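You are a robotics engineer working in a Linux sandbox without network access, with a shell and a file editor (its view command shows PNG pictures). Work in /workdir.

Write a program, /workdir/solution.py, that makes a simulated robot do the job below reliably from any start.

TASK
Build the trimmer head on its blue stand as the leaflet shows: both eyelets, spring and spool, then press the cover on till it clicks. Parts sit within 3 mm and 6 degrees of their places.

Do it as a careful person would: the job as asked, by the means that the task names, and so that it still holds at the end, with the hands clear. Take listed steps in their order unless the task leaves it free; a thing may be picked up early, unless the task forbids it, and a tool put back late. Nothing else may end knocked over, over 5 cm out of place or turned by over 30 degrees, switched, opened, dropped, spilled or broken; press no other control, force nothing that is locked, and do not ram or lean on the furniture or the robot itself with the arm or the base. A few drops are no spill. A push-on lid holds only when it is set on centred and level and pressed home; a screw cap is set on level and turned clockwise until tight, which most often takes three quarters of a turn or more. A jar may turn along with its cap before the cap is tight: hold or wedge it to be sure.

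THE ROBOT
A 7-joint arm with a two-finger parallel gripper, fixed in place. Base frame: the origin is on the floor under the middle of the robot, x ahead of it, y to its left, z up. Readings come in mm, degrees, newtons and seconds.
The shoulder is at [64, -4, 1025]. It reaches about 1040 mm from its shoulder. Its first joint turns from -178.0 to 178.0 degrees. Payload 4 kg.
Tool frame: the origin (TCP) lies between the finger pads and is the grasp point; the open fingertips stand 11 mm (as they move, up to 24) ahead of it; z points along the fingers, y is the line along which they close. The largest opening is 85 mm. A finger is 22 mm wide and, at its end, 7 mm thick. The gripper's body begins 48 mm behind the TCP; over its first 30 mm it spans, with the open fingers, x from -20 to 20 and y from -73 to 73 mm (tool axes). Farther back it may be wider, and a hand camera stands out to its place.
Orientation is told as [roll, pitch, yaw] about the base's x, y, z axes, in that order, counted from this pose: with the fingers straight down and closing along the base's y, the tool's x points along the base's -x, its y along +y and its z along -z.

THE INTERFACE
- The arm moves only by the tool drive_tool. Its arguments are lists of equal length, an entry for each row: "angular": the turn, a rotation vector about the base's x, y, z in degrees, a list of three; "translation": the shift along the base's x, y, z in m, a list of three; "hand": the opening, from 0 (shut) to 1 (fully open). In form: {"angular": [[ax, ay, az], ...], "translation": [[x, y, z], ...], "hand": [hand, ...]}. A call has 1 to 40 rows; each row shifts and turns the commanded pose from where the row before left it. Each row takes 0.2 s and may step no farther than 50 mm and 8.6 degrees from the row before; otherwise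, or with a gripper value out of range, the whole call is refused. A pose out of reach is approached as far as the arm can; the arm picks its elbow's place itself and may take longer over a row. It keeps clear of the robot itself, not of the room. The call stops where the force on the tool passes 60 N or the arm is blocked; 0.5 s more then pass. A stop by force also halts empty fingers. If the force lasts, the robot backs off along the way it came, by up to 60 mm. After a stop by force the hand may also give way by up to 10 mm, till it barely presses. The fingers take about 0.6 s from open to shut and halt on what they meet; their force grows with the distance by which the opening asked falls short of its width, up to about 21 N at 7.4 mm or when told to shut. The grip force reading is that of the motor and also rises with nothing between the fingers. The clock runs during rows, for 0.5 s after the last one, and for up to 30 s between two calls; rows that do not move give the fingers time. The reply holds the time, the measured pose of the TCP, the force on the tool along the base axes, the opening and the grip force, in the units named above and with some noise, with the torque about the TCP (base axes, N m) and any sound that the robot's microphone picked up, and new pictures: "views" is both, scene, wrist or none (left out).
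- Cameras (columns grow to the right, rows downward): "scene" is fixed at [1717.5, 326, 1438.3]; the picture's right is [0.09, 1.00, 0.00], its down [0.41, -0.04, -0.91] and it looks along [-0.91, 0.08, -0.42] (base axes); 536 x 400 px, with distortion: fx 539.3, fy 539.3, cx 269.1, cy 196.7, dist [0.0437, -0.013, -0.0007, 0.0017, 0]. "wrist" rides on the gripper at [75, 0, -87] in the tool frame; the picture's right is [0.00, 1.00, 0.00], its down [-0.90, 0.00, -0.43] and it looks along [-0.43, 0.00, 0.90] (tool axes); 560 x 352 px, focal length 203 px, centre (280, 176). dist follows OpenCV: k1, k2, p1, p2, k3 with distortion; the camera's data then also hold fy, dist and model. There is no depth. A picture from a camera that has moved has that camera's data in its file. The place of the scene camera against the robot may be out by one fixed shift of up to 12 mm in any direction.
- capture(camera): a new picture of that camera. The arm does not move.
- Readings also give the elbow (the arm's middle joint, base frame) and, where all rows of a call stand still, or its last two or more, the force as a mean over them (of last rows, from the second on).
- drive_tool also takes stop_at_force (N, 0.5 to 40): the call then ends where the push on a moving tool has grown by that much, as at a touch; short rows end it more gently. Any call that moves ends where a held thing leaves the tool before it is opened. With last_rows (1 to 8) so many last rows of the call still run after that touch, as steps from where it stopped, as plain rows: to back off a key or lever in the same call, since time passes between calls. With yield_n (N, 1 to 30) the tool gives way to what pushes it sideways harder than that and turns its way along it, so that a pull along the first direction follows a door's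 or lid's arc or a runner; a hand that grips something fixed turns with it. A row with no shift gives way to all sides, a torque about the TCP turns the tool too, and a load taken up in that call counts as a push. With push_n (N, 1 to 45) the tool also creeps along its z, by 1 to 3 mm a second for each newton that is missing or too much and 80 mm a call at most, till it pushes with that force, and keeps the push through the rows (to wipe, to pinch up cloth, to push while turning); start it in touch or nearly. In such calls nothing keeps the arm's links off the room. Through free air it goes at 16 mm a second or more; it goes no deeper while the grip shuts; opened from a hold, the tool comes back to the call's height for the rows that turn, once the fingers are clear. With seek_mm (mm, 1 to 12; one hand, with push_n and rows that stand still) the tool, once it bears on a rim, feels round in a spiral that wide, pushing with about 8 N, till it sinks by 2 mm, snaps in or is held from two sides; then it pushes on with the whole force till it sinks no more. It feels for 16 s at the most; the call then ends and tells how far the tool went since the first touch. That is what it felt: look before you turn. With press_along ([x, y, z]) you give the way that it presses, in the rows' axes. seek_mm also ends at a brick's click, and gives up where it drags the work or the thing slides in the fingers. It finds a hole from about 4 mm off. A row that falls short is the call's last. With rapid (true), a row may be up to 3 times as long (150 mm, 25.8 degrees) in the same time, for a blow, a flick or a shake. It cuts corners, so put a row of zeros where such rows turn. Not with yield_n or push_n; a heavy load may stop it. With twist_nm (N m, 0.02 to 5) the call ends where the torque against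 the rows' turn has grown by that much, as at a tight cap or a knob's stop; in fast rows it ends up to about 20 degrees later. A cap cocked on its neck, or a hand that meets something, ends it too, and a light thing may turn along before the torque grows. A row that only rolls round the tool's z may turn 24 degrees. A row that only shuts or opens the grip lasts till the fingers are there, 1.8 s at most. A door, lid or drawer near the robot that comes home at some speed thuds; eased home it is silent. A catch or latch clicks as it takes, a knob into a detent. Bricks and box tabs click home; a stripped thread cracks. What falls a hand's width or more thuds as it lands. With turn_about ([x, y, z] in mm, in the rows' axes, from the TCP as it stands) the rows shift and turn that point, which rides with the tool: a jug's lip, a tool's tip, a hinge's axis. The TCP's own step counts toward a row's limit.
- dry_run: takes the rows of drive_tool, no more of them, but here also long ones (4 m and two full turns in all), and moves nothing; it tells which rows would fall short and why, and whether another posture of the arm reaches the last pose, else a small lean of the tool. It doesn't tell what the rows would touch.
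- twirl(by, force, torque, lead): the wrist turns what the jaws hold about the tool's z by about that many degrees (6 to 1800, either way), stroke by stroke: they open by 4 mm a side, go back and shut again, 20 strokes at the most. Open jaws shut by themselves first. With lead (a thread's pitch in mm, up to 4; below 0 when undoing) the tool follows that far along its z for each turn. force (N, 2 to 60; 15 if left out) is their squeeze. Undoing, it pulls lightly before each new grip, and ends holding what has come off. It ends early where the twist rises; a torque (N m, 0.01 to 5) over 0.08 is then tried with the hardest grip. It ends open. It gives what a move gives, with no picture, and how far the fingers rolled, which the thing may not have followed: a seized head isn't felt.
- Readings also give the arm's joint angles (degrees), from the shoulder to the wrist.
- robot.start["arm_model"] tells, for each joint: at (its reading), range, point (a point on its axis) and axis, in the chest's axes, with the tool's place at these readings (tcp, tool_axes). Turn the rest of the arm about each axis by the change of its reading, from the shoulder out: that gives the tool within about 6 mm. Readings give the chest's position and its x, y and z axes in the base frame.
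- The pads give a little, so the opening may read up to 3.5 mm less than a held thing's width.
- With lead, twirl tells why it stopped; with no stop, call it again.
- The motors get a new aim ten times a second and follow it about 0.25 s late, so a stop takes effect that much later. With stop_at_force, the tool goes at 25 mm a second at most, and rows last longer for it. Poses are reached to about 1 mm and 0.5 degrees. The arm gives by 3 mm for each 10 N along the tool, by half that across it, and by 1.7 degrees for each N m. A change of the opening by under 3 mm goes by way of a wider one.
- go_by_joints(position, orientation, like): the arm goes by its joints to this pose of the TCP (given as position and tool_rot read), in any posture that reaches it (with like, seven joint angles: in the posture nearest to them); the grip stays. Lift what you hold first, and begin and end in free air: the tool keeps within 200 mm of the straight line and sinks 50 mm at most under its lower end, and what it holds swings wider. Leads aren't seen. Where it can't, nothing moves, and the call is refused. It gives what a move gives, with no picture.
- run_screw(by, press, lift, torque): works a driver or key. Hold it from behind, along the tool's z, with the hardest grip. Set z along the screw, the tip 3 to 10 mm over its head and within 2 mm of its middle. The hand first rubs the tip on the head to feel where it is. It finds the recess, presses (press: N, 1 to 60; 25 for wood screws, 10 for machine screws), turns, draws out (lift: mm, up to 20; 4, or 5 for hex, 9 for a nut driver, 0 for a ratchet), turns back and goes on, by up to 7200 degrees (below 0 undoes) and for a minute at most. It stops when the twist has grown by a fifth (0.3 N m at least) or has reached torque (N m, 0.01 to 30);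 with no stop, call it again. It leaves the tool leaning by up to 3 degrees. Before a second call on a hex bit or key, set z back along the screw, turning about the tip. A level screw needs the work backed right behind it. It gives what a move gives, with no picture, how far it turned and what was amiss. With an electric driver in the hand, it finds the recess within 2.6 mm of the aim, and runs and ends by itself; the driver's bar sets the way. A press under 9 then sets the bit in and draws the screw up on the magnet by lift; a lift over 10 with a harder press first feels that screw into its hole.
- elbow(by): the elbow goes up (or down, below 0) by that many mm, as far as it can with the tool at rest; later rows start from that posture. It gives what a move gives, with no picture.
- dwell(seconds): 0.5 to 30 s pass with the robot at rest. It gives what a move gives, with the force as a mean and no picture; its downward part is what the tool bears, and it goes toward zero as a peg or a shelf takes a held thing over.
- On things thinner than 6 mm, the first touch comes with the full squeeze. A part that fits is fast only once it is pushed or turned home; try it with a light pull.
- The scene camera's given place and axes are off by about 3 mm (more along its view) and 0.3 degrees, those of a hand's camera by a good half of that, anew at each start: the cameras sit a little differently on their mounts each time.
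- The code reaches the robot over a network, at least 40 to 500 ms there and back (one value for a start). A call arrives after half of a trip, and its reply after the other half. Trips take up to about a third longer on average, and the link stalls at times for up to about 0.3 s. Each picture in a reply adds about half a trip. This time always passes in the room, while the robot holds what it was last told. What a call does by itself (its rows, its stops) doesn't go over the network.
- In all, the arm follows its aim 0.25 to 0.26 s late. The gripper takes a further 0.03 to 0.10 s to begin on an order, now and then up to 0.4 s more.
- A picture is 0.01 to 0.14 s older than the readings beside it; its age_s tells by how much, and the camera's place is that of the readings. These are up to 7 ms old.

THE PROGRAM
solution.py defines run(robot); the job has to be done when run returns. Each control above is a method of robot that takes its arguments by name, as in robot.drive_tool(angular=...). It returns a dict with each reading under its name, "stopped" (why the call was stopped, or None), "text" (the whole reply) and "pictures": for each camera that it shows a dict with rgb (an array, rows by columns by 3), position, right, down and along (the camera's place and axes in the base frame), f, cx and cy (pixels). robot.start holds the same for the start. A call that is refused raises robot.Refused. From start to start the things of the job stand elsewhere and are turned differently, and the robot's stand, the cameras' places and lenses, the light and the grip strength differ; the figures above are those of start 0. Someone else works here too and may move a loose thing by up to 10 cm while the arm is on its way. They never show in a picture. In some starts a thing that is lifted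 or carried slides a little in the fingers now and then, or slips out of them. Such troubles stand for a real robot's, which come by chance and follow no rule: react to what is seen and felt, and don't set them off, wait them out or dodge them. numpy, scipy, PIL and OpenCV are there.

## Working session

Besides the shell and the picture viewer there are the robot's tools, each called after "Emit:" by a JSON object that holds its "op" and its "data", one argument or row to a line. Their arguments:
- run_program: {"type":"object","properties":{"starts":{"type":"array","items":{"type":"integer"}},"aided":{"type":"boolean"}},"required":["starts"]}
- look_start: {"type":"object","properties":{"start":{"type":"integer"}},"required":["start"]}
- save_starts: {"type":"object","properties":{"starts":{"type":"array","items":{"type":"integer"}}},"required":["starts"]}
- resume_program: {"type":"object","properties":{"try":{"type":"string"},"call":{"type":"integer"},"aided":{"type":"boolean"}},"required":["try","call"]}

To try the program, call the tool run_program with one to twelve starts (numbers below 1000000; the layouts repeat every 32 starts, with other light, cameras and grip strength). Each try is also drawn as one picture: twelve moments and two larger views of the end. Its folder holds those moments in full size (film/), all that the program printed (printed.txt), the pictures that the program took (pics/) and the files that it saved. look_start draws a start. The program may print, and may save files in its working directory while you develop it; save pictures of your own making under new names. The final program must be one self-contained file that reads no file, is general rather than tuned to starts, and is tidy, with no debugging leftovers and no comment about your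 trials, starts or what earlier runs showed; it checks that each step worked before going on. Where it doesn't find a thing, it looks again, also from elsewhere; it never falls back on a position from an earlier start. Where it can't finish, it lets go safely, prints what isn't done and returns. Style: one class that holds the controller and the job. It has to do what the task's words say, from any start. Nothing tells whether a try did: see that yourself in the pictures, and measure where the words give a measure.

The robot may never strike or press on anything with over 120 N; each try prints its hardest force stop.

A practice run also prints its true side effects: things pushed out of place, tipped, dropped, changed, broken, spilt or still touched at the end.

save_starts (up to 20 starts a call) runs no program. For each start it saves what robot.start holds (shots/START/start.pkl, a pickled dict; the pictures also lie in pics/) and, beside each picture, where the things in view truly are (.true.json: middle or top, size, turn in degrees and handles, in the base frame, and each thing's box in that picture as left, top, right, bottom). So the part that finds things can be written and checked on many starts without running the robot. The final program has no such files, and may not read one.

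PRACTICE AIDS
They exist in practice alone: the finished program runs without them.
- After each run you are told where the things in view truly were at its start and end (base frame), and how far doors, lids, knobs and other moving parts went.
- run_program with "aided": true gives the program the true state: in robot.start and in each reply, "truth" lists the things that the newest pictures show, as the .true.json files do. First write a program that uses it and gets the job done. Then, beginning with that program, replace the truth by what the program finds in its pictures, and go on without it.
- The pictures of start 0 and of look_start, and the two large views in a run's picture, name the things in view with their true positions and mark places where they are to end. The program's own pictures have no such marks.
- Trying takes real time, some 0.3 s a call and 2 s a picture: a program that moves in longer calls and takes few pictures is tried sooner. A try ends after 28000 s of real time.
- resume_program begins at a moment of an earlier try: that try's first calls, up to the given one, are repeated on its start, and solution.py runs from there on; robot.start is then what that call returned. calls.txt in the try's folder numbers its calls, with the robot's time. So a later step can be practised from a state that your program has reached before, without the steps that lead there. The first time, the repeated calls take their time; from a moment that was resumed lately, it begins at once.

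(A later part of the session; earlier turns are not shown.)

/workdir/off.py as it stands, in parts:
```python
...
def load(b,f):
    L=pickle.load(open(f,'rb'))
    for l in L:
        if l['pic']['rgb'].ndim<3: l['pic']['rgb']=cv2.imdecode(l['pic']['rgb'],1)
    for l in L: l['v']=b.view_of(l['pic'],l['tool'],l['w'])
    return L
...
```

```bash
cd /workdir && sed -n 840,1260p solution.py
```

```text
            for out in outs[::-1 if row % 2 else 1]:
                spot = np.append(centre[:2], self.bench) \
                    + self.bearing(azimuth) * out + self.bearing(azimuth + 90) * aside
                way = self.azimuth(spot)
                spot -= self.bearing(way) * max(0, self.apart(spot, self.shoulder) - 840)
                views += self.look(spot, spot + UP * height, way - 180, 12)
        return views

    def locate(self, part, guess, views, half):
        """The part's pose in close views, up to `half` from a guess. None if it is not there."""
        upright = self.resting(part, self.apply(guess, -UP * part.height / 2)) if part.small \
            else self.pose(guess[:3, 3], self.heading(guess[:3, 0]))
        shifts = self.lattice(half, 1 if part.small else 2, self.rises(part, 16))
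        return self.recognise(part, [upright @ stance for stance in self.stances(part)], shifts,
                              self.sight(part, views, upright))

    def inspect(self, part, guess):
        """Looks closely where the part is thought to be, and keeps its pose if it is there."""
        centre = guess[:3, 3]
        out = self.bearing(self.azimuth(centre))
        above = centre + UP * (135 + part.rings[0][1] + 25 * (part.handled and not part.small))
        views = self.look(centre, above + out * (0 if part.small else 25))
        if views and not part.small:
            views += self.look(centre, above + self.tool[:3, 0] * 75)
        pose = self.locate(part, guess, views, 9 if part.small else 16) if views else None
        if pose is not None:
            self.keep(part, pose, views)
        return pose is not None

    def sight(self, part, views, pose=None):
        """The views without the large things that stand higher than this part and beside it."""
        top = (part.pose if pose is None else pose)[:3, 3]
        for other in self.large_parts(but=part):
            if other.pose[2, 3] > top[2] + 9 and not (part.small and self.over_housing(top)):
                views = [self.without(view, self.hull(other, other.pose)) for view in views]
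        return views

    def keep(self, part, pose, views):
        """Notes a pose. The housing's slots, which look alike, are told apart by their side."""
        if part is self.housing:
            pose = pose @ self.pose(yaw=0 if pose[:3, 0] @ self.slot_side > 0 else 180)
            self.slot_side = pose[:3, 0]
            if self.spool.mounted:
                self.spool.pose = pose @ self.spool.seats[0]
        part.pose, part.views = pose, views

    def inspect_guesses(self, part, views, centre, half, count):
        fresh = [pose for pose in self.guesses(part, views, centre, half)
                 if all(self.apart(pose[:3, 3], place) > 12 for place in part.ruled_out)]
        for pose in fresh[:count]:
            if part.small:
                part.ruled_out.append(pose[:3, 3])
            if self.inspect(part, pose):
                return True
        return False

    def find(self, part):
        """Looks for a part where it last was, then round there, then over the whole bench."""
        if part.pose is not None and self.inspect(part, part.pose):
            return
        if part.small and part.dropped and self.inspect_guesses(
                part, self.housing_views(), self.housing.pose[:3, 3], RIM_INNER - 4, 2):
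            return
        if part.pose is not None:
            last, part.ruled_out, self.near_views = part.pose[:3, 3], [], []
            views = self.look_round(last, (-60, 60), (-50, 50), 230 + part.height)
            if views and self.inspect_guesses(part, views, last, 200, 4):
                return
        if part.small:
            part.pose, offset = None, 40 * (self.surveys % 3 - 1)
            self.near_views = self.near_views or self.look_round(
                self.middle(), np.array([-190, -65, 65, 190]) + offset,
                (130 + offset, offset - 130), 240)
            if self.inspect_guesses(part, self.near_views, self.middle(), 450, 9):
                return
            part.dropped = part.handled
        elif self.inspect_guesses(part, self.far_views, self.shoulder, 1000, 3):
            return
        raise RuntimeError(f"the {part.name} is not in sight")

    def housing_views(self):
        """Close pictures of the housing that are newer than the last handling."""
        if not self.housing.views:
            self.find(self.housing)
        return self.housing.views

    def is_overturned(self, part):
        """Whether the pictures show a large part overturned rather than upright."""
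        def merit(form, pose, views):
            if pose is None:
                return 0
            return self.support(form.edges, pose, self.sight(form, views, pose))
        lying = part.overturned
        lying.pose = None
        seen = part.pose is not None and self.inspect(part, part.pose)
        if seen and merit(part, part.pose, part.views) > 0.72:
            return False
        if seen and self.inspect(lying, self.resting(lying, part.pose[:3, 3])) \
                or self.inspect_guesses(lying, self.far_views, self.middle(), 450, 3):
            upright = self.locate(part, self.resting(part, lying.pose[:3, 3]), lying.views, 16)
            if merit(lying, lying.pose, lying.views) > max(0.52, merit(part, upright, lying.views)):
                part.pose = None
                return True
        lying.pose = None
        return False

    def calibrate(self):
        """Refines the camera's mount and the bench's height from views of the housing."""
        housing = self.housing
        self.find(housing)
        centre, views = housing.pose[:3, 3], list(housing.views)
        for turn, lean, back in ((135, 0, 35), (135, 24, 75), (45, 0, 35),
                                 (-45, 0, 35), (-135, 0, 35), (-135, 24, 75)):
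            yaw = self.azimuth(centre) - 180 + turn
            views += self.look(centre, centre + UP * 140 - self.bearing(yaw) * back, yaw, lean)
        shifts = self.lattice(14, 2, self.rises(housing, 8))
        seen = [(self.recognise(housing, [housing.pose], shifts, [view]), view) for view in views]
        seen = [(pose, view) for pose, view in seen if pose is not None]
        if len(seen) >= 6:
            poses, views = zip(*seen)
            pose = self.fit(housing.edges, housing.pose, views, [5, 5, 9, 0, 0, 3],
                            (6, 3, 2, 1.5), poses)
            if min(self.support(housing.edges, pose, [view]) for view in views) > 0.55:
                housing.pose, housing.freedom[2], self.bench = pose, 0, pose[2, 3] - RIM_HEIGHT
                return
        self.camera_fix = np.zeros(6)
        raise RuntimeError("the views of the housing do not agree")

    def tab_turn(self, pose, views):
        """How far the cover's tabs are turned from the y of its pose, and how plain they are."""
        total, count = np.zeros(720), np.zeros(720)
        for view, drop in product(views, (28, 30, 32)):
            points = self.arc(TAB_RADIUS, -drop, 720, 89.75, 449.75)[0]
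            way = self.apply(np.linalg.inv(pose), self.camera_of(view)[:3, 3]) - points
            facing = (way[:, :2] * points[:, :2]).sum(1) / TAB_RADIUS > 0.3 * way[:, 2]
            (yellow, seen), (blue, _) = (self.tint_at([view], tint, self.apply(pose, points))
                                         for tint in ("yellow", "blue"))
            total, count = total + (yellow - blue / 3) * seen * facing, count + seen * facing
        total, count = total.reshape(2, 360).sum(0), count.reshape(2, 360).sum(0)
        angles = np.arange(360) / 2
        off = self.wrapped(angles[:, None] - angles, 180) / TAB_HALF

        def mean(window):
            return window @ total / np.maximum(window @ count, 30)
        merits = mean(abs(off) <= 1) \
            - np.maximum(mean(abs(off - 1.5) < 0.5), mean(abs(off + 1.5) < 0.5))
        return self.wrapped(angles[merits.argmax()], 180), merits.max()

    def find_tabs(self):
        """Turns the cover's pose so that its tabs lie on its y, from views under its edge."""
        cover = self.cover
        centre = cover.pose[:3, 3]

        def look_from(angle):
            side = self.bearing(angle)
            return self.sight(cover, self.look(self.apply(cover.pose, -UP * 30) + side * TAB_RADIUS,
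                                               centre + side * 150 + UP * 115))
        near = self.azimuth(centre) + 180
        views = [view for angle in (-60, 0, 60) for view in look_from(near + angle)]
        turn, _ = self.tab_turn(cover.pose, views)
        views += look_from(near + self.wrapped(self.heading(cover.pose[:3, 1]) + turn - near, 180))
        pose = self.fit(cover.edges, cover.pose, cover.views + views, cover.freedom)
        turn, merit = self.tab_turn(pose, views)
        if merit < 0.2:
            raise RuntimeError("the cover's tabs are not in sight")
        cover.pose = pose @ self.pose(yaw=turn)

    # ---------------------------------------------------- room for the hand

    @staticmethod
    def tip_reach(width):
        """How far the fingertips stand ahead of the TCP at this opening."""
        return -32.0 + np.sqrt(57.1 ** 2 - (min(width, FULL_OPENING) / 2 - 4.9) ** 2)

    @classmethod
    def finger_hulls(cls, width):
        """Convex pieces of both fingers and the palm, as corner points in the tool frame."""
        tip, face = cls.tip_reach(width), width / 2
        pad = [(11, face, tip), (11, face + 7.5, tip), (11, face, tip - 38),
               (11, face + 14, tip - 38)]
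        knuckle = [(14, face, tip - 36), (14, face + 15, tip - 36), (14, face + 33, tip - 48),
                   (14, face, tip - 60)]
        link = [(14, face + 33, tip - 48), (20, face + 2, tip - 44), (14, 65 + face / 8, -66),
                (20, 5, -66)]
        palm = [(20, 0, -47), (20, 30, -47), (37, 0, -68), (37, 30, -68)]
        return [np.array([(x * front, y * side, z) for x, y, z in piece for front in (1, -1)])
                for piece in (pad, knuckle, link, palm) for side in (1, -1)]

    def hand_points(self, width):
        """Points all over the fingers, the palm, the camera and the wrist."""
        if width not in self.hand_shapes:
            camera = np.array(list(product((55, 95), (-50, 50), (-120, -75))))
            wrist = [np.concatenate([self.arc(45, z, 6)[0] for z in ends])
                     for ends in ((-80, -200), (-200, -360))]
            shares = np.linspace(0, 1, 6)[:, None, None, None]
            points = [(hull[:, None] * shares + hull * (1 - shares)).reshape(-1, 3)
                      for hull in self.finger_hulls(width) + [camera] + wrist]
            self.hand_shapes[width] = np.unique(np.concatenate(points).round(1), axis=0)
        return self.hand_shapes[width]

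    def clearance(self, points, ignore=None):
        """Least distance of these points from the leaflet and the large parts."""
        gaps, z = [100.0], points[:, 2]
        for part in self.large_parts(but=ignore):
            radius, above = self.apart(points, part.pose[:3, 3]), z - part.pose[2, 3]
            rings = part.rings
            if part is self.housing:
                gaps.append(np.maximum(abs(radius - SLOT_RADIUS) - 2, above).min())
                rings = [(SHAFT_RADIUS, SHAFT_TOP), (RIM_OUTER, -HOUSING_DEPTH)]
            doubt = 0 if part is self.housing or part.views else 5
            gaps += [np.maximum(radius - size, above - top).min() - doubt for size, top in rings]
        if self.board is not None:
            x, y, z = self.apply(np.linalg.inv(self.board), points).T
            before = (z * BOARD_LEAN - y * BOARD_HEIGHT) / np.hypot(BOARD_LEAN, BOARD_HEIGHT)
            for half, behind in ((BOARD_HALF, -before - 8), (PROP_HALF, y - BOARD_DEPTH)):
                gaps.append(np.max([abs(x) - half, before, behind, z - BOARD_HEIGHT], 0).min())
        return min(gaps)

    def room(self, tool):
        """Clearance of the hand and its load, also from low things on the bench."""
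        points = self.hand_points(round(self.width))
        if self.held:
            points = np.concatenate([points, self.hull(self.held, self.in_hand)])
        points = self.apply(tool, points)
        return min(self.clearance(points), points[:, 2].min() - self.bench - CLUTTER_HEIGHT)

    def forearm(self, tool, spare=0):
        """Direction of the forearm in the tool frame, elbow up. None if out of reach."""
        wrist = self.apply(tool, -UP * HAND_LENGTH) - self.shoulder
        span = np.linalg.norm(wrist)
        if not 280 < span < WRIST_REACH - spare:
            return None
        slope = np.arcsin(wrist[2] / span) \
            - np.arccos((FOREARM ** 2 + span ** 2 - UPPER_ARM ** 2) / (2 * FOREARM * span))
        way = self.bearing(self.heading(wrist)) * np.cos(slope) + UP * np.sin(slope)
        return way @ tool[:3, :3]

    def reachable(self, tool, spare=0):
        """Whether the arm can hold the tool so, with that many mm and degrees to spare."""
        forearm = self.forearm(tool, spare)
        return forearm is not None and 12 + spare < self.tilt(forearm) < 111 - spare \
            and abs(self.heading(forearm)) < 155 - spare

    def overhead(self, station, height):
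        """The station raised to a height, and drawn in as far as the arm's reach demands."""
        station = np.r_[station[:2], max(station[2], height), station[3:]]
        for _ in range(40):
            forearm = self.forearm(self.tool_at(station))
            if forearm is not None and self.tilt(forearm) < 112:
                break
            station[:3] -= self.bearing(self.azimuth(station[:3])) * 6
        return station

    def travel(self, goal):
        """Goes up, across and down to a tool pose, and feels its way where it comes low."""
        self.sync_aim()
        end = self.station(goal)
        wanted = min(22, self.room(self.tool) - 2, self.room(goal) - 2)
        level = min(max(self.aim[2], end[2]), self.bench + 230)
        best = None, -np.inf
        for height in level + np.array([0, 20, 45, 75, 110, 150, 200]):
            route = [self.aim, self.overhead(self.aim, height), self.overhead(end, height),
                     self.overhead(end, min(height, self.bench + 135)), end]
            room = min(self.room(pose) for leg in zip(route, route[1:])
                       for pose in self.between(*leg, 10))
            if room > best[1] + 1:
                best = route, room
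            if room >= wanted:
                break
        for station in best[0][1:]:
            guard = {"stop_at_force": 8} if best[1] < 5 or station is end else {}
            if abs(station - self.aim).max() > 0.01 and not self.drive(station, **guard):
                reason = self.reading["stopped"] or "out of reach"
                raise RuntimeError(f"the arm was stopped on its way ({reason})")

    def look(self, target, eye, yaw=None, lean=0):
        """A picture of `target` from as near to `eye` as the hand can go; a list of one or none."""
        liking = 200 if yaw is None else 15
        yaw = self.aim[3] if yaw is None else yaw
        options = []
        inward = -self.bearing(self.azimuth(eye))
        for (rise, draw), turn, slant in product(
                ((0, 0), (20, 0), (45, 0), (80, 0), (130, 0), (0, 40), (0, 80), (40, 80), (0, 130)),
                range(-160, 200, 20), (0, 12, 24, 36)):
            tool = self.leaning(eye + UP * rise + inward * draw, yaw + turn, slant)
            x, y, z = (target - tool[:3, 3]) @ tool[:3, :3]
            tool[:3, 3] -= tool[:3, :3] @ CAMERA_IN_TOOL
            back, aside = np.degrees([np.arctan2(-x, z), np.arctan2(y, np.hypot(x, z))])
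            if -12 < back < 30 and abs(aside) < 42:
                options.append((((back - 10) / 14) ** 2 + (aside / 28) ** 2 + (rise + draw) / 15
                                + abs(slant - lean) / 20 + abs(turn) / liking, tool))
        for _, tool in sorted(options, key=lambda option: option[0]):
            if self.reachable(tool) and self.room(tool) > 12:
                self.travel(tool)
                return [self.snap()]
        return []

    # -------------------------------------------------------- handling parts

    def grip_of(self, part, turn, slant, depth, top=np.eye(4)):
        """A way to hold a part's top: the tool in its frame, slanted about the line of closing."""
        axes = self.turned(UP * turn) @ HAND_DOWN @ self.turned([0, slant, 0])
        width = abs(top[:3, :3] @ axes[:, 1]) @ EYELET_SIZE if part is self.eyelet else part.width
        tip = -UP * (depth - PAD_HALF * abs(axes[2, 0]) * 0.85)
        return SimpleNamespace(
            tool=top @ self.pose(tip - axes[:, 2] * self.tip_reach(width), axes=axes),
            width=width, depth=depth, slant=slant, cost=abs(slant) / 10,
            opening=round(width + (15 if part.small else 22)),
            mounts=part is not self.eyelet or (abs(slant) < 20 and turn % 180 == 90))

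    def grips(self, part):
        """The ways to hold a part where it is. Some only serve to put it somewhere else."""
        top, deepest = np.eye(4), part.grip
        turns = COLLAR_FLATS if part is self.cover else range(0, 360, 15)
        slants, lying = (0, 8, 16, 24, 32, 40, -10, -20), self.lies(part, part.pose)
        if lying:
            up = part.pose[2, :3].round()
            thickness = abs(up) @ (EYELET_SIZE if part is self.eyelet else SPRING_SIZE)
            top = self.pose((up * thickness - UP * part.height) / 2,
                            axes=np.stack([UP, np.cross(up, UP), up], 1))
            slants, deepest = slants + (LYING_SLANT,), min(deepest, thickness - 3.5)
        cramped = part.small and self.over_housing(part.pose[:3, 3])
        over_tray = (part.pose @ top)[2, 3] - self.bench - TRAY_HEIGHT
        depths = {deepest, min(deepest, max(6, over_tray)), PINCH if part.small else deepest}
        for turn, slant, depth, aside in product(
                turns, slants, depths, (0, -6, 6, -10, 10) if cramped else [0]):
            if slant == LYING_SLANT and turn % 180:
                continue
            grip = self.grip_of(part, turn, slant, depth,
                                top @ self.pose(self.bearing(turn) * aside))
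            grip.mounts &= not (lying or aside or depth == PINCH)
            grip.opening -= 8 * cramped
            grip.cost += abs(aside) / 3 - 20 * (slant == LYING_SLANT)
            if part is self.shaft:
                grip.cost += abs(self.wrapped(turn, 180)) / 8
            elif part is self.eyelet or lying:
                grip.cost += abs(self.wrapped(turn, 90)) / 20 + 20 * (lying and turn % 90 != 0)
            yield grip

    def clutter(self, part, tool, opening):
        """How much edge the part's picture shows where the fingertips will come down and close."""
        spots = [(x, side * (opening / 2 + y), self.tip_reach(opening))
                 for x in range(-12, 13, 2) for y in np.arange(-3.5, 9, 1.5) for side in (1, -1)]
        pixels = self.project(part.views[0], self.apply(tool, spots))
        return self.sample(part.views[0].tints["edge"], pixels).mean()

    def fingertips(self, tool, opening):
        return self.apply(tool, [(0, side * (opening / 2 + 4), self.tip_reach(opening))
                                 for side in (1, -1)])

    def obstruction(self, tool, opening):
        """How near the fingertips would come to where they have met something before."""
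        tips = self.fingertips(tool, opening)
        return sum(np.exp(-(self.apart(tips, spot).min() / 9) ** 2) / 2
                   for spot in self.blocked if tips[0, 2] < spot[2] - 2)

    def grip_room(self, part, tool, opening):
        """Room for the open hand round a part at this pose; very little if out of reach."""
        if not (self.reachable(tool) and self.reachable(self.raised(tool, LIFT))):
            return -20.0
        points = self.apply(tool, self.hand_points(opening))
        if points[:, 2].min() < self.bench + 1:
            return -20.0
        return min(self.clearance(points + UP * rise, ignore=part) for rise in (0, LIFT))

    def plan_grip(self, part, seat=None):
        """The best way to take the part where it stands, fit for its seat if there is one."""
        best = None, np.inf
        for grip in self.grips(part):
            tool = part.pose @ grip.tool
            room = self.grip_room(part, tool, grip.opening)
            if room < (1 if part.small and part.dropped else 3):
                continue
            cost = grip.cost + max(0, 15 - room) / 4 + abs(self.heading(self.forearm(tool))) / 200
            cost += 30 * self.obstruction(tool, grip.opening)
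            if part.small and part is not self.shaft:
                lowest = self.apply(tool, self.hand_points(grip.opening))[:, 2].min()
                low = lowest < self.bench + TRAY_HEIGHT - 2
                cost += (part.grip - grip.depth) / 4 \
                    + self.clutter(part, tool, grip.opening) * (12 if low else 4)
            if seat is not None and grip.mounts and cost < best[1]:
                seating = self.plan_seat(part, seat, np.linalg.inv(grip.tool), SPARE)[1]
                grip.mounts = seating < 15
                cost += seating if grip.mounts else 0
            if not grip.mounts:
                cost += 15
            if cost < best[1]:
                best = grip, cost
        if best[0] is None:
            raise RuntimeError(f"the hand cannot get at the {part.name}")
        return best[0]

    def seat_room(self, part, tool, spare):
        """Room for the hand that brings a part down to this pose; very little if out of reach."""
        if not all(self.reachable(self.raised(tool, rise), spare)
                   for rise in (0, part.entry + HOVER)):
            return -20.0
        points = self.apply(tool, self.hand_points(round(part.width + 12)))
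        ignore = None if part is self.spring else self.housing
        return min(self.clearance(points + UP * rise, ignore) for rise in (0, 30, 60))

    def plan_seat(self, part, seat, in_hand, spare=0):
        """The seat, turned the way that suits the hand best, and the cost of that way."""
        best = None, np.inf
        for turn in part.turns:
            turned = seat @ self.pose(yaw=turn)
            tool = self.housing.pose @ turned @ np.linalg.inv(in_hand)
            room = self.seat_room(part, tool, spare)
            if room > spare - 7:
                cost = max(0, 25 - room) ** 2 / 100 + abs(self.heading(self.forearm(tool))) / 200
                best = min(best, (turned, cost), key=lambda way: way[1])
        return best

    def grasp(self, part, grip):
        """Comes down on a part from just above and shuts the fingers on it."""
        goal = part.pose @ grip.tool
        self.settle(self.raised(goal, grip.depth + 5), 0.8)
        self.lower(grip.depth + 5, 5, step=3)
        short = self.tool[2, 3] - goal[2, 3]
        if short > 0.4 * grip.depth:
            self.shift(UP * 3, step=3)
```

```bash
cd /workdir && sed -n 1260,1680p solution.py
```

```text
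            self.shift(UP * 3, step=3)
            self.set_opening(grip.width + 5)
            self.lower(self.tool[2, 3] - goal[2, 3], 5, step=3)
            short = self.tool[2, 3] - goal[2, 3]
        if short > 0.4 * grip.depth:
            self.blocked.extend(self.fingertips(self.tool, grip.opening))
            self.shift(UP * (LIFT - short))
            raise RuntimeError(f"the fingers met something beside the {part.name}")
        self.settle(self.raised(goal, short + 0.5 if self.reading["stopped"] else 0))
        opening = self.opening
        self.set_opening(0)
        if not grip.width - 4.5 < self.width < grip.width + 3 and grip.mounts \
                or self.width < 0.6 * part.width:
            self.set_opening(opening)
            self.shift(UP * LIFT)
            raise RuntimeError(f"the fingers did not close on the {part.name}")

    def take(self, part, grip):
        """Takes a last look from just above, grips the part and lifts it."""
        self.set_opening(grip.opening)
        self.travel(self.raised(part.pose @ grip.tool, LIFT))
        last = self.sight(part, [self.snap()])
        if self.search(part.edges, [part.pose], self.lattice(1, 1, range(-5, 6)), last)[1] < 0.4:
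            raise RuntimeError(f"the {part.name} is no longer where it was")
        if part is not self.spring:
            part.pose = self.refit(part, part.pose, part.views + last)
        self.grasp(part, grip)
        part.handled = True
        self.lift(part)
        self.in_hand[1, 3] = 0

    def lift(self, part):
        """Lifts a gripped part; one that has fallen under the housing is drawn out first."""
        self.held, self.picked_at = part, self.tool
        self.in_hand = np.linalg.inv(self.tool) @ part.pose
        away = (part.pose - self.housing.pose)[:3, 3]
        overlap = RIM_OUTER + part.radius + 3 - self.apart(away, 0)
        if not part.small and away[2] < 0 < overlap < part.radius:
            self.shift(self.bearing(self.heading(away)) * overlap + UP * 6, step=5)
        self.shift(UP * LIFT, step=15)

    def release(self):
        """Lets go where the part stands and draws the fingers up from it."""
        part, self.held = self.held, None
        part.pose, self.housing.views = self.tool @ self.in_hand, []
        self.set_opening(self.width + (10 if part.small else 16))
        self.drive(self.overhead(self.aim, self.aim[2] + part.grip + 12), step=15)

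    def put_down(self):
        """Lowers the held part till it stands on something, and lets go."""
        self.lower(self.aim[2] - self.bench, 3, step=2)
        self.release()

    def set_down(self, goal):
        """Stands the held part down with the tool at about this pose."""
        if self.apart(self.aim[:3], self.housing.pose[:3, 3]) < 70:
            self.drive(self.overhead(self.aim, self.housing.pose[2, 3] + 95), step=15)
        self.travel(self.raised(goal, LIFT))
        self.put_down()

    def free_spot(self, part):
        """A flat, empty place on the tray, well within reach and confirmed by a close look."""
        views = self.look_round(self.middle(), (-90, 40), (70, -70), 240)
        for other in (self.spool, self.cover):
            if other.overturned.pose is None:
                self.place(other, views, self.middle(), 400)
        points = np.append(self.middle()[:2], self.bench + 4) + self.lattice(300, 3)
        side = round(len(points) ** 0.5)

        def flat_radius(views):
            views = self.masked(views)
            flat = (self.tint_at(views, "blue", points)[0] > 0.25) \
                & (self.tint_at(views, "edge", points)[0] < 0.3) \
                & (self.apart(points, self.housing.pose[:3, 3]) > 100)
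            flat = np.uint8(flat).reshape(side, side)
            return 3 * cv2.distanceTransform(flat, cv2.DIST_L2, 3).ravel()
        merits = np.minimum(flat_radius(views), part.radius + 24) \
            - self.apart(points, part.pose[:3, 3]) / 100
        for other in self.large_parts(but=part):
            gaps = self.apart(points, other.pose[:3, 3]) - other.radius
            merits -= np.maximum(0, part.radius + 54 - gaps) / 3
        merits[self.apart(points, self.shoulder) > 685] = -np.inf
        for _ in range(5):
            best = merits.argmax()
            spot = points[best]
            if flat_radius(self.look(spot, spot + UP * 170))[best] > 20:
                return spot
            merits[self.apart(points, spot) < 30] = -np.inf
        raise RuntimeError("there is no free place on the tray")

    def move_aside(self, part, grip):
        """Puts a part that cannot be held rightly where it is on a free place.

        A small one that lies is stood up on the way, or laid so that it can be next time.
        """
        spot = self.free_spot(part) + UP * part.height
        next_grips = [way for way in self.grips(part) if way.slant == LYING_SLANT]
        self.take(part, grip)
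        hold = np.linalg.inv(self.in_hand)
        if grip.slant == LYING_SLANT:
            hold, next_grips = self.grip_of(part, 0, STANDING_SLANT, grip.depth).tool, []
        elif next_grips:
            hold = self.pose(axes=part.pose[:3, :3]) @ hold

        def merit(goal):
            later = max([0] + [self.grip_room(part, goal @ self.in_hand @ way.tool, way.opening)
                               for way in next_grips])
            return min(self.grip_room(part, goal, grip.opening), 25) + min(later, 25) \
                - abs(self.heading(self.forearm(goal))) / 30
        goals = [self.pose(spot, yaw) @ hold for yaw in range(0, 360, 15)]
        goals = [goal for goal in goals if self.grip_room(part, goal, grip.opening) > -20]
        if not goals:
            raise RuntimeError("the free place is out of reach")
        self.set_down(max(goals, key=merit))
        if not part.small:
            part.pose = self.pose(part.pose[:3, 3], self.heading(part.pose[:3, 0]))

    def drum_holds(self):
        """Tool poses across the flanges of a lying spool, beside its knob."""
        back = self.pose(-UP * (KNOB_RADIUS + 5 + self.tip_reach(2 * DRUM_HALF)))
        return [self.pose(axes=self.turned([0, LYING_TILT, 0]) @ self.turned(UP * around)
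                          @ self.turned([0, 90, 0]) @ self.turned(UP * flip)) @ back
                for around in range(-60, 61, 15) for flip in (90, 270)]

    def disc_holds(self):
        """Slanted tool poses on an upturned cover, one finger in its hole and one at its edge."""
        holds, middle = [], (DISC_RADIUS + HOLE_RADIUS) / 2
        for turn, slant in product((0, 180), (-55, -45, -35, 35, 45, 55)):
            axes = self.turned(UP * turn) @ HAND_DOWN @ self.turned([0, slant, 0])
            corner = axes @ [-PAD_HALF * np.sign(slant), 0, self.tip_reach(33)]
            holds.append(self.pose((0, middle, -9) - corner, axes=axes))
        return [self.pose(yaw=around) @ hold for around in range(0, 360, 20) for hold in holds]

    def plan_turn(self, lying, spot, opening):
        """Tool poses at which to take an overturned part and to let it fall upright on a spot."""
        def cost(tool):
            way = [self.raised(tool @ self.pose(-UP * back), rise)
                   for back in (0, RETREAT) for rise in (0, 80)]
            if not all(self.reachable(pose, SPARE) for pose in way):
                return np.inf
            points = np.concatenate([self.apply(pose, self.hand_points(opening)) for pose in way])
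            room = min(self.clearance(points, ignore=lying), points[:, 2].min() - self.bench - 4)
            return np.inf if room < 2 else max(0, 20 - room) / 4 + self.tilt(-tool[:3, 2]) / 30 \
                + abs(self.heading(self.forearm(tool))) / 100

        best = None, np.inf
        for hold in lying.holds:
            start, up = lying.pose @ hold, HAND_DOWN @ hold[:3, :3].T @ lying.up
            lean = self.bearing(self.heading(up) - 90) * (self.tilt(up) - lying.falls_from)
            for yaw in range(0, 360, 20) if cost(start) < best[1] else ():
                end = self.pose(yaw=yaw) @ self.pose(axes=self.turned(lean) @ HAND_DOWN)
                end[:3, 3] = spot + UP * 45 + self.bearing(self.heading(end[:3, 2])) * 32 \
                    - (end @ np.linalg.inv(hold))[:3, 3]
                best = min(best, ((start, end), cost(start) + cost(end)), key=lambda way: way[1])
        if best[0] is None:
            raise RuntimeError(f"the hand cannot get at the overturned {lying.name}")
        return best[0]

    def topple(self, lying):
        """Pushes at the flange of a spool that stands on its knob, so that it lies down."""
        centre = lying.pose[:3, 3] + UP * (DRUM_HALF - 8 + self.tip_reach(0))
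        away, yaw = self.heading(centre - self.housing.pose[:3, 3]), self.azimuth(centre) - 180
        self.set_opening(0)
        for way, turn in product(away + np.array([70, -70, 100, -100, 30, -30]), (0, 90, -90)):
            start = self.leaning(centre - self.bearing(way) * 70, yaw + turn, 0)
            if self.reachable(start, SPARE) and self.room(start) > 5:
                self.travel(start)
                self.shift(self.bearing(way) * 60, step=3, stop_at_force=8)
                self.shift(UP * LIFT * 2 - self.bearing(way) * 20, step=10)
                return

    def turn_over(self, part):
        """Takes an overturned part, stands it on its edge and lets it tip onto its foot."""
        lying, back = part.overturned, self.pose(-UP * RETREAT)
        if part is self.spool and self.tilt(lying.pose[:3, :3] @ lying.up) > 152:
            self.topple(lying)
            raise RuntimeError("the spool stood on its knob")
        spot, opening = self.free_spot(lying), round(lying.width + 22)
        start, end = self.plan_turn(lying, spot, opening)
        self.set_opening(opening)
        self.travel(start @ back)
        self.settle(start @ back, 0.8)
        if self.shift(start[:3, 2] * RETREAT, step=3, stop_at_force=6):
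            self.set_opening(0)
        if abs(self.width - lying.width) > 8:
            self.set_opening(opening)
            self.shift(-start[:3, 2] * RETREAT, step=5)
            raise RuntimeError(f"the fingers did not close on the overturned {part.name}")
        self.lift(lying)
        self.travel(self.raised(end, LIFT))
        self.lower(LIFT + 25, 3, step=2)
        self.shift(self.bearing(self.heading(end[:3, 2])) * -18 - UP * 15, step=2, stop_at_force=7)
        self.held, lying.pose, part.pose = None, None, self.resting(part, spot)
        self.set_opening(opening)
        self.shift(-end[:3, 2] * RETREAT, step=3)
        self.drive(self.overhead(self.aim, self.aim[2] + 60), step=10)

    def least_room(self, housing):
        """The least room that the hand would have at the seats, were the housing at this pose."""
        jobs = [(self.spool, self.spool.seats[0], product(range(0, 360, 45), [0]))]
        if not self.eyelet.mounted:
            jobs += [(self.eyelet, seat, product((90, 270), (0, 8, 16, -10)))
                     for seat in self.eyelet.seats]

        def room(part, seat, way):
            tool = housing @ seat @ self.grip_of(part, *way, part.grip).tool
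            return self.seat_room(part, tool, SPARE + 2)
        return min(max(room(part, seat, way) for way in ways) for part, seat, ways in jobs)

    def plan_slide(self):
        """The shift of the stand, over bare bench, that gives the hand the most room."""
        pose = self.housing.pose
        views = self.masked(self.look_round(pose[:3, 3], (-70, 70), (-70, 70), 280))
        points = self.apply(pose, self.lattice(150, 3, [-RIM_HEIGHT]))
        edge, seen = self.tint_at(views, "edge", points)

        def under(shift, margin):
            local = self.apply(np.linalg.inv(pose), points - shift)
            return (abs(local[:, :2]) < BASE_SIZE[:2] / 2 + margin).all(1)
        taken = ((edge > 0.3) | (seen == 0)) & ~under(0, 10)

        def merit(shift):
            in_the_way = (taken & (under(shift, 6) | under(shift / 2, 6))).sum()
            room = self.least_room(self.pose(shift) @ pose)
            return min(room, 16) - in_the_way / 3 - np.linalg.norm(shift) / 15
        shifts = [self.bearing(way) * far for way in range(0, 360, 20) for far in (20, 31, 42)]
        return max([np.zeros(3)] + [shift for shift in shifts
                                    if np.linalg.norm(self.slid + shift) < 43], key=merit)

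    def make_room(self):
        """Pushes the stand a little by its shaft, where the hand would not fit or reach."""
        if self.least_room(self.housing.pose) > 8 or self.is_on_housing(self.spool):
            return
        shift = self.plan_slide()
        if not shift.any():
            return
        self.find(self.housing)
        top = self.apply(self.housing.pose, UP * SHAFT_TOP)
        self.shaft.pose = self.pose(top, self.heading(shift) - 90)
        grip = self.plan_grip(self.shaft)
        self.set_opening(grip.opening)
        self.travel(self.raised(self.shaft.pose @ grip.tool, LIFT))
        self.housing.views = []
        self.grasp(self.shaft, grip)
        give = self.bearing(self.heading(shift)) * PUSH_GIVE
        if self.shift(shift + give, step=3, stop_at_force=32):
            self.shift(-give, step=3)
        self.set_opening(grip.opening)
        self.drive(self.overhead(self.aim, self.aim[2] + LIFT), step=15)
        self.housing.pose = self.pose(shift) @ self.housing.pose
        self.find(self.housing)
        self.slid += (self.housing.pose[:3, 3] - top) * [1, 1, 0]

    def check_grip(self, part):
        """Takes a picture and measures how a large part sits in the fingers, as it may slide."""
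        view = self.snap(with_load=True)
        if not part.small:
            pads = UP * self.tip_reach(self.width)
            poses = [self.tool @ self.swung(pads, [0, swing, 0]) @ self.in_hand
                     for swing in range(-16, 17, 4)]
            pose = self.recognise(part, poses, self.lattice(6, 1.5, range(-12, 5, 2)), [view])
            if pose is not None:
                self.in_hand = np.linalg.inv(self.tool) @ pose
        return self.without(view, self.hull(part, self.tool @ self.in_hand))

    def check_housing(self, view):
        """Sees that the housing is where it was. Where the load hides it, touch has to tell."""
        housing = self.housing
        view, = self.sight(housing, [view])
        shown = self.in_clear(view, self.outline(housing.edges, housing.pose, view)[1]).sum()
        if shown >= 24 and self.support(housing.edges, housing.pose, [view]) < 0.35:
            housing.views = []
            raise RuntimeError("the housing is not where it was")

    def insert(self, part, seat):
        """Carries the held part over its seat and lowers it in, trying anew where it sticks."""
        def goal(rise, nudge=np.eye(4)):
            return self.raised(self.housing.pose @ seat @ nudge, rise) @ np.linalg.inv(self.in_hand)

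        def gap():
            return (self.tool @ self.in_hand - self.housing.pose @ seat)[2, 3]

        seat, _ = self.plan_seat(part, seat, self.in_hand)
        if seat is None:
            raise RuntimeError("the housing is out of the hand's reach")
        self.travel(goal(part.entry + HOVER))
        self.check_housing(self.check_grip(part))
        rise = part.entry + (3 if part.small else 6)
        for nudge in part.nudges:
            self.settle(goal(rise, nudge), 0.3 if part is self.eyelet else 0.6)
            if self.lower(gap() + 10, 4, step=1.5 if part is self.eyelet else 2.5):
                break
            if 1 < gap() < part.caught:
                self.lower(gap() + 9, 10, step=2)
            if gap() >= part.slack and not part.small:
                self.check_grip(part)
            if gap() < part.slack or self.latched:
                return
            rise = min(part.entry + 9, gap()) + (3 if part.small else 6)
            self.shift(UP * (rise - gap()), step=5)
        self.housing.views = []
        raise RuntimeError(f"the {part.name} does not go in")

    # --------------------------------------------------------------- the job

    def is_seated(self, part, seat):
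        """Whether pictures of the housing show the part on this seat."""
        views = self.housing_views()
        target = self.housing.pose @ seat
        pose = self.fit(part.edges, target, views, [1.5, 1.5, 3, 3, 3, 3 * (part is self.eyelet)])
        off, play = np.linalg.inv(target) @ pose, 5.5 if part is self.spring else 3.5
        return self.support(part.edges, pose, views) > 0.48 \
            and np.linalg.norm(off[:3, 3]) < play and self.tilt(off[:3, 2]) < 1.5 * play

    def is_on_housing(self, part):
        """Whether a large part was last known to lie on the housing, and so hides it."""
        return part.pose is not None and self.over_housing(part.pose[:3, 3])

    def fetch(self, part, seat):
        """Finds the part and takes it so that it can be mounted."""
        if part.handled and part.overturned and self.is_overturned(part):
            self.turn_over(part)
        for _ in range(4):
            self.find(part)
            if part is self.cover:
                self.find_tabs()
            grip = self.plan_grip(part, seat)
            if grip.mounts:
                self.take(part, grip)
                return
            self.move_aside(part, grip)
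        raise RuntimeError(f"the {part.name} cannot be held rightly")

    def mount(self, part):
        """Fills each seat of this kind of part, and sees that it is filled."""
        for seat in part.seats:
            if not self.is_seated(part, seat):
                self.make_room()
                self.fetch(part, seat)
                self.insert(part, seat)
                self.release()
                part.dropped = not self.is_seated(part, seat)
                if part.dropped:
                    raise RuntimeError(f"the {part.name} is not on its seat")
            if part.small and self.is_on_seat(part, seat):
                part.pose = None
        if not all(self.is_seated(part, seat) for seat in part.seats):
            raise RuntimeError(f"one {part.name} has left its seat")
        part.mounted = True
        if part is self.spool:
            part.pose = self.housing.pose @ part.seats[0]

    def is_on_seat(self, part, seat):
        """Whether the part's last known place is this seat."""
        return part.pose is not None \
            and self.apart(part.pose[:3, 3], (self.housing.pose @ seat)[:3, 3]) < 10

    def close_head(self):
        """Sets the cover on, presses it till it has clicked, and tries it with a light pull."""
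        cover = self.cover
        if not self.latched:
            if not self.is_on_housing(cover):
                self.housing_views()
            self.fetch(cover, cover.seats[0])
            self.insert(cover, cover.seats[0])
            for force in (12, 20, 30, 40):
                self.lower(force + 6, force, step=2)
                if self.latched:
                    self.shift(UP * 7, step=1, stop_at_force=2.5)
                if self.latched:
                    break
            self.release()
        if not self.latched:
            raise RuntimeError("the cover does not click home")
        self.find(cover)
        height = cover.pose[2, 3] - self.housing.pose[2, 3]
        if height > COVER_SEAT + 3 or height < COVER_SEAT - 6 or self.tilt(cover.pose[:3, 2]) > 4:
            self.latched = False
            raise RuntimeError("the cover is not level on its seat")

    def let_go(self):
        """Puts what is held back where it came from or, failing that, down where the hand is."""
        for way in (lambda: self.set_down(self.picked_at), self.put_down):
            try:
                if self.held:
                    way()
            except (RuntimeError, self.robot.Refused) as setback:
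                print(f"While putting the part down, {setback}.")

    def attempt(self, step, *details):
        """Does a step; after a setback, looks over the bench and begins it anew."""
        for setbacks in range(8):
            try:
                if setbacks or not self.surveys:
                    self.survey()
                step(*details)
                return True
            except (RuntimeError, ValueError, self.robot.Refused) as setback:
                print(f"Setback: {setback}.")
                self.let_go()
        return False

    def build(self):
        steps = [("measuring the housing", self.calibrate),
                 ("eyelets", self.mount, self.eyelet),
                 ("spring", self.mount, self.spring),
                 ("spool", self.mount, self.spool),
                 ("cover", self.close_head)]
        while steps and self.attempt(*steps[0][1:]):
            print(f"Done: {steps.pop(0)[0]}.")
        if steps:
            print(f"Not done: {', '.join(step[0] for step in steps)}.")
        self.drive(self.overhead(self.aim, self.aim[2] + 60))


def run(robot):
    TrimmerBuilder(robot).build()
```

View /workdir/runs/044_start5011/film.png

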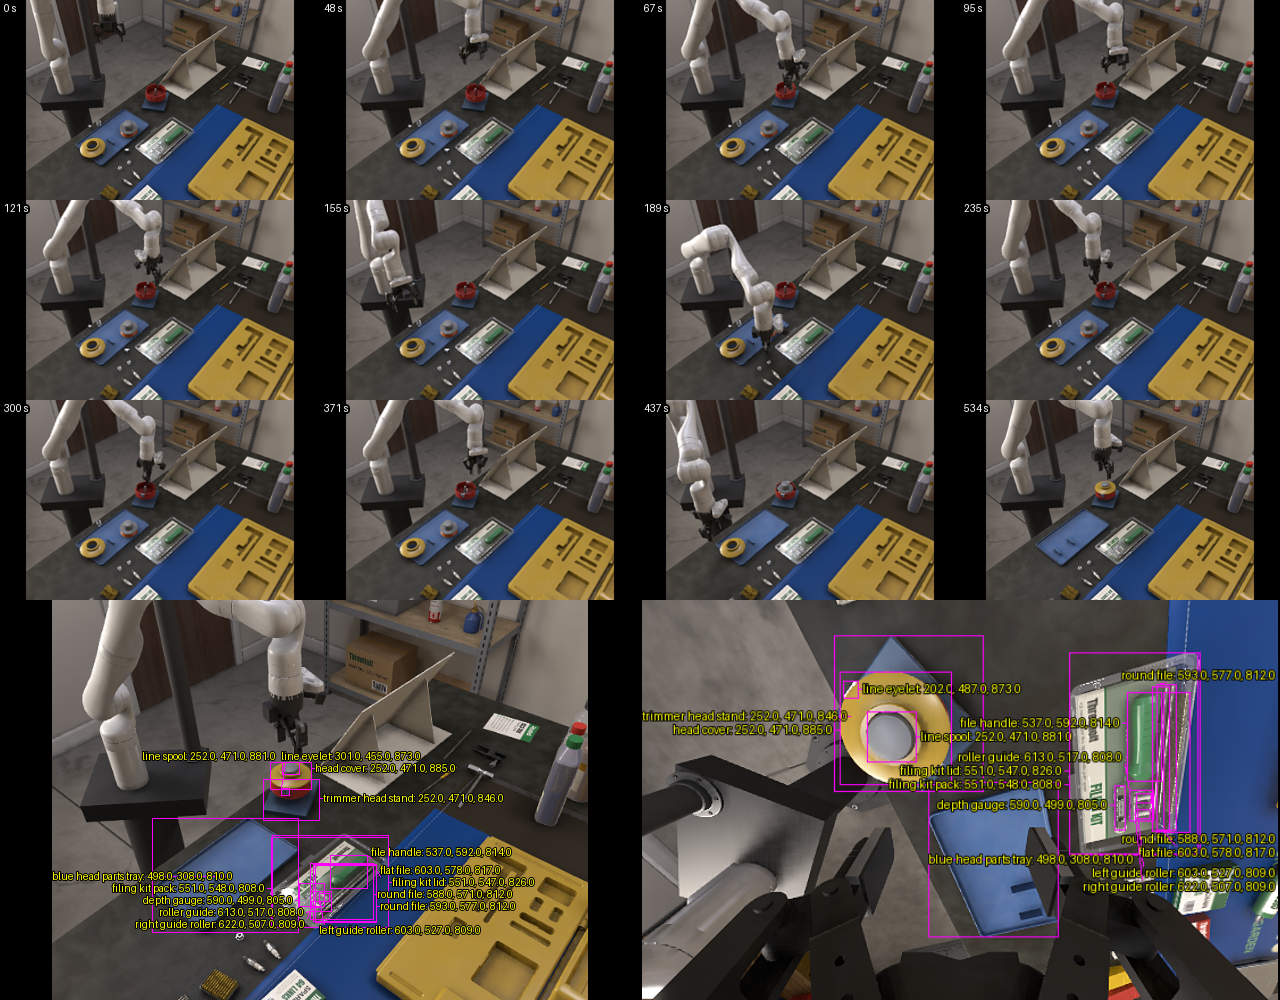

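```bash
cd /workdir && ls runs/044_start5011/film runs/044_start5011/pics | head -40; cat runs/044_start5011/pics/$(ls runs/044_start5011/pics | sed -n 5p); cat build.sh; ls src
```

```text
runs/044_start5011/film:
00_0s.png
01_48s.png
02_67s.png
03_95s.png
04_121s.png
05_155s.png
06_189s.png
07_235s.png
08_300s.png
09_371s.png
10_437s.png
11_534s.png

runs/044_start5011/pics:
000_scene.json
000_scene.png
000_wrist.json
000_wrist.png
003_wrist.json
003_wrist.png
007_wrist.json
007_wrist.png
011_wrist.json
011_wrist.png
014_wrist.json
014_wrist.png
018_wrist.json
018_wrist.png
023_wrist.json
023_wrist.png
027_wrist.json
027_wrist.png
031_wrist.json
031_wrist.png
035_wrist.json
035_wrist.png
039_wrist.json
039_wrist.png
043_wrist.json
{"position": [103.8, 510.0, 1235.3], "right": [0.9963, -0.0865, -0.0028], "down": [-0.0865, -0.9963, 0.007], "along": [-0.0034, -0.0067, -1.0], "f": 202.7, "cx": 280.0, "cy": 176.0, "age_s": 0.041}#!/bin/sh
cd /workdir; cat src/[a-k]_*.py "$@" > solution.py
a_head.py
b_geom.py
c_motion.py
d_vision.py
dev.py
e_models.py
exp1.py
exp10.py
exp2.py
exp3.py
exp4.py
exp5.py
exp6.py
exp7.py
exp8.py
exp9.py
f_find.py
g_plan.py
h_handle.py
i_job.py
run.py
```

```bash
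cd /workdir && cat > when.py <<'E'
import sys,glob,json,cv2,numpy as np
rows=[]
for a in sys.argv[2:]:
    st,xy=a.split(':'); P=np.array([*map(float,xy.split(',')),875.]); C=[]
    for f in sorted(glob.glob(f'runs/{sys.argv[1]}_start{st}/pics/*_wrist.json'))[:30]:
        c=json.load(open(f)); im=cv2.imread(f[:-4]+'png')
        g=np.stack(np.meshgrid(np.arange(-140,140,2.),np.arange(140,-140,-2.)),-1)
        pts=np.concatenate([g+P[:2],np.full(g.shape[:2]+(1,),875.)],-1)-c['position']
        z=np.maximum(pts@c['along'],1)
        u,v=280+c['f']*(pts@c['right'])/z,176+c['f']*(pts@c['down'])/z
        if not(0<u[70,70]<560 and 0<v[70,70]<352): continue
        t=cv2.remap(im,u.astype('f4'),v.astype('f4'),1)
        cv2.circle(t,(70,70),27,(0,255,0),1)
        ax=np.stack([c['right'],c['down'],c['along']],1)
        # tool z in camera axes = (0,-0.43,0.90); tool x=(0,-0.90,-0.43)
        tz=ax@[0,-.43,.90]; tx=ax@[0,-.9,-.43]; tip=np.array(c['position'])-75*tx+(87+11)*tz
        cv2.putText(t,f"{f.split('/')[-1][:3]} tip z {tip[2]:.0f}",(2,12),0,.42,(0,255,255),1); C.append(t)
    C=(C+[np.zeros_like(C[0])]*18)[:18]
    rows+= [np.hstack(C[:9]),np.hstack(C[9:])]
cv2.imwrite('v/a.png',np.vstack(rows))
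E
python when.py 044 5011:252,471 5013:425,428
```

```text
(no output)
```

View /workdir/v/a.png

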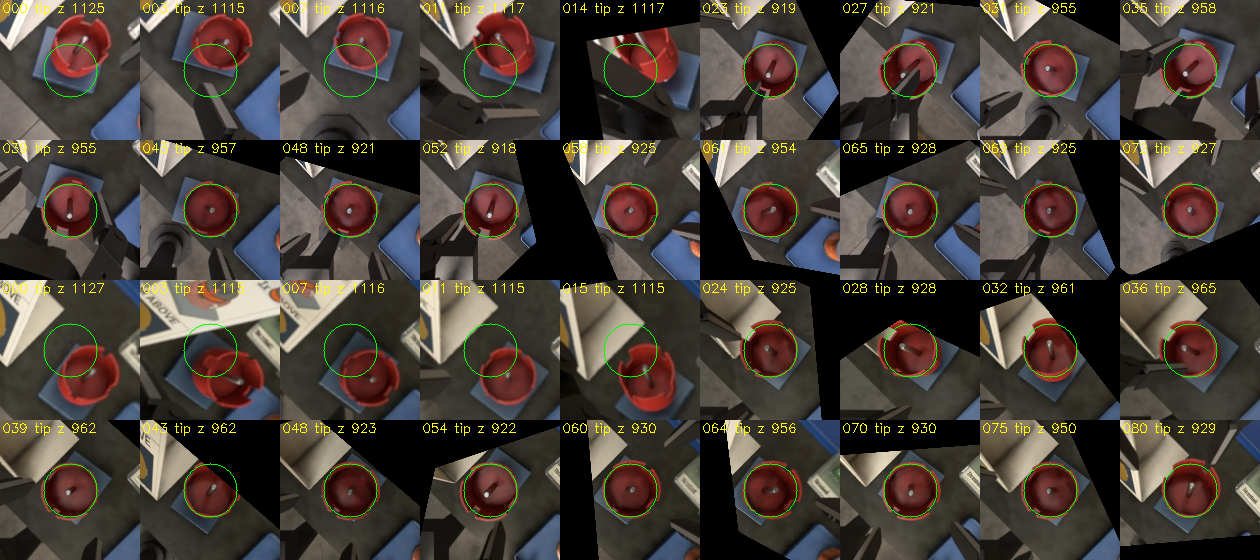

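```bash
cd /workdir && sed -i '1i\\' src/e_models.py && ./build.sh src/run.py && diff solution.py old/solution_044.py; python -c "import solution" && cp solution.py old/solution_045.py; grep -n -B1 '^    # ---' solution.py | grep -v '# ---' | grep -v '^--$'
```

```text
543d542
< 
142-
218-
336-
415-
543-
668-
1007-
1137-
1563-
```

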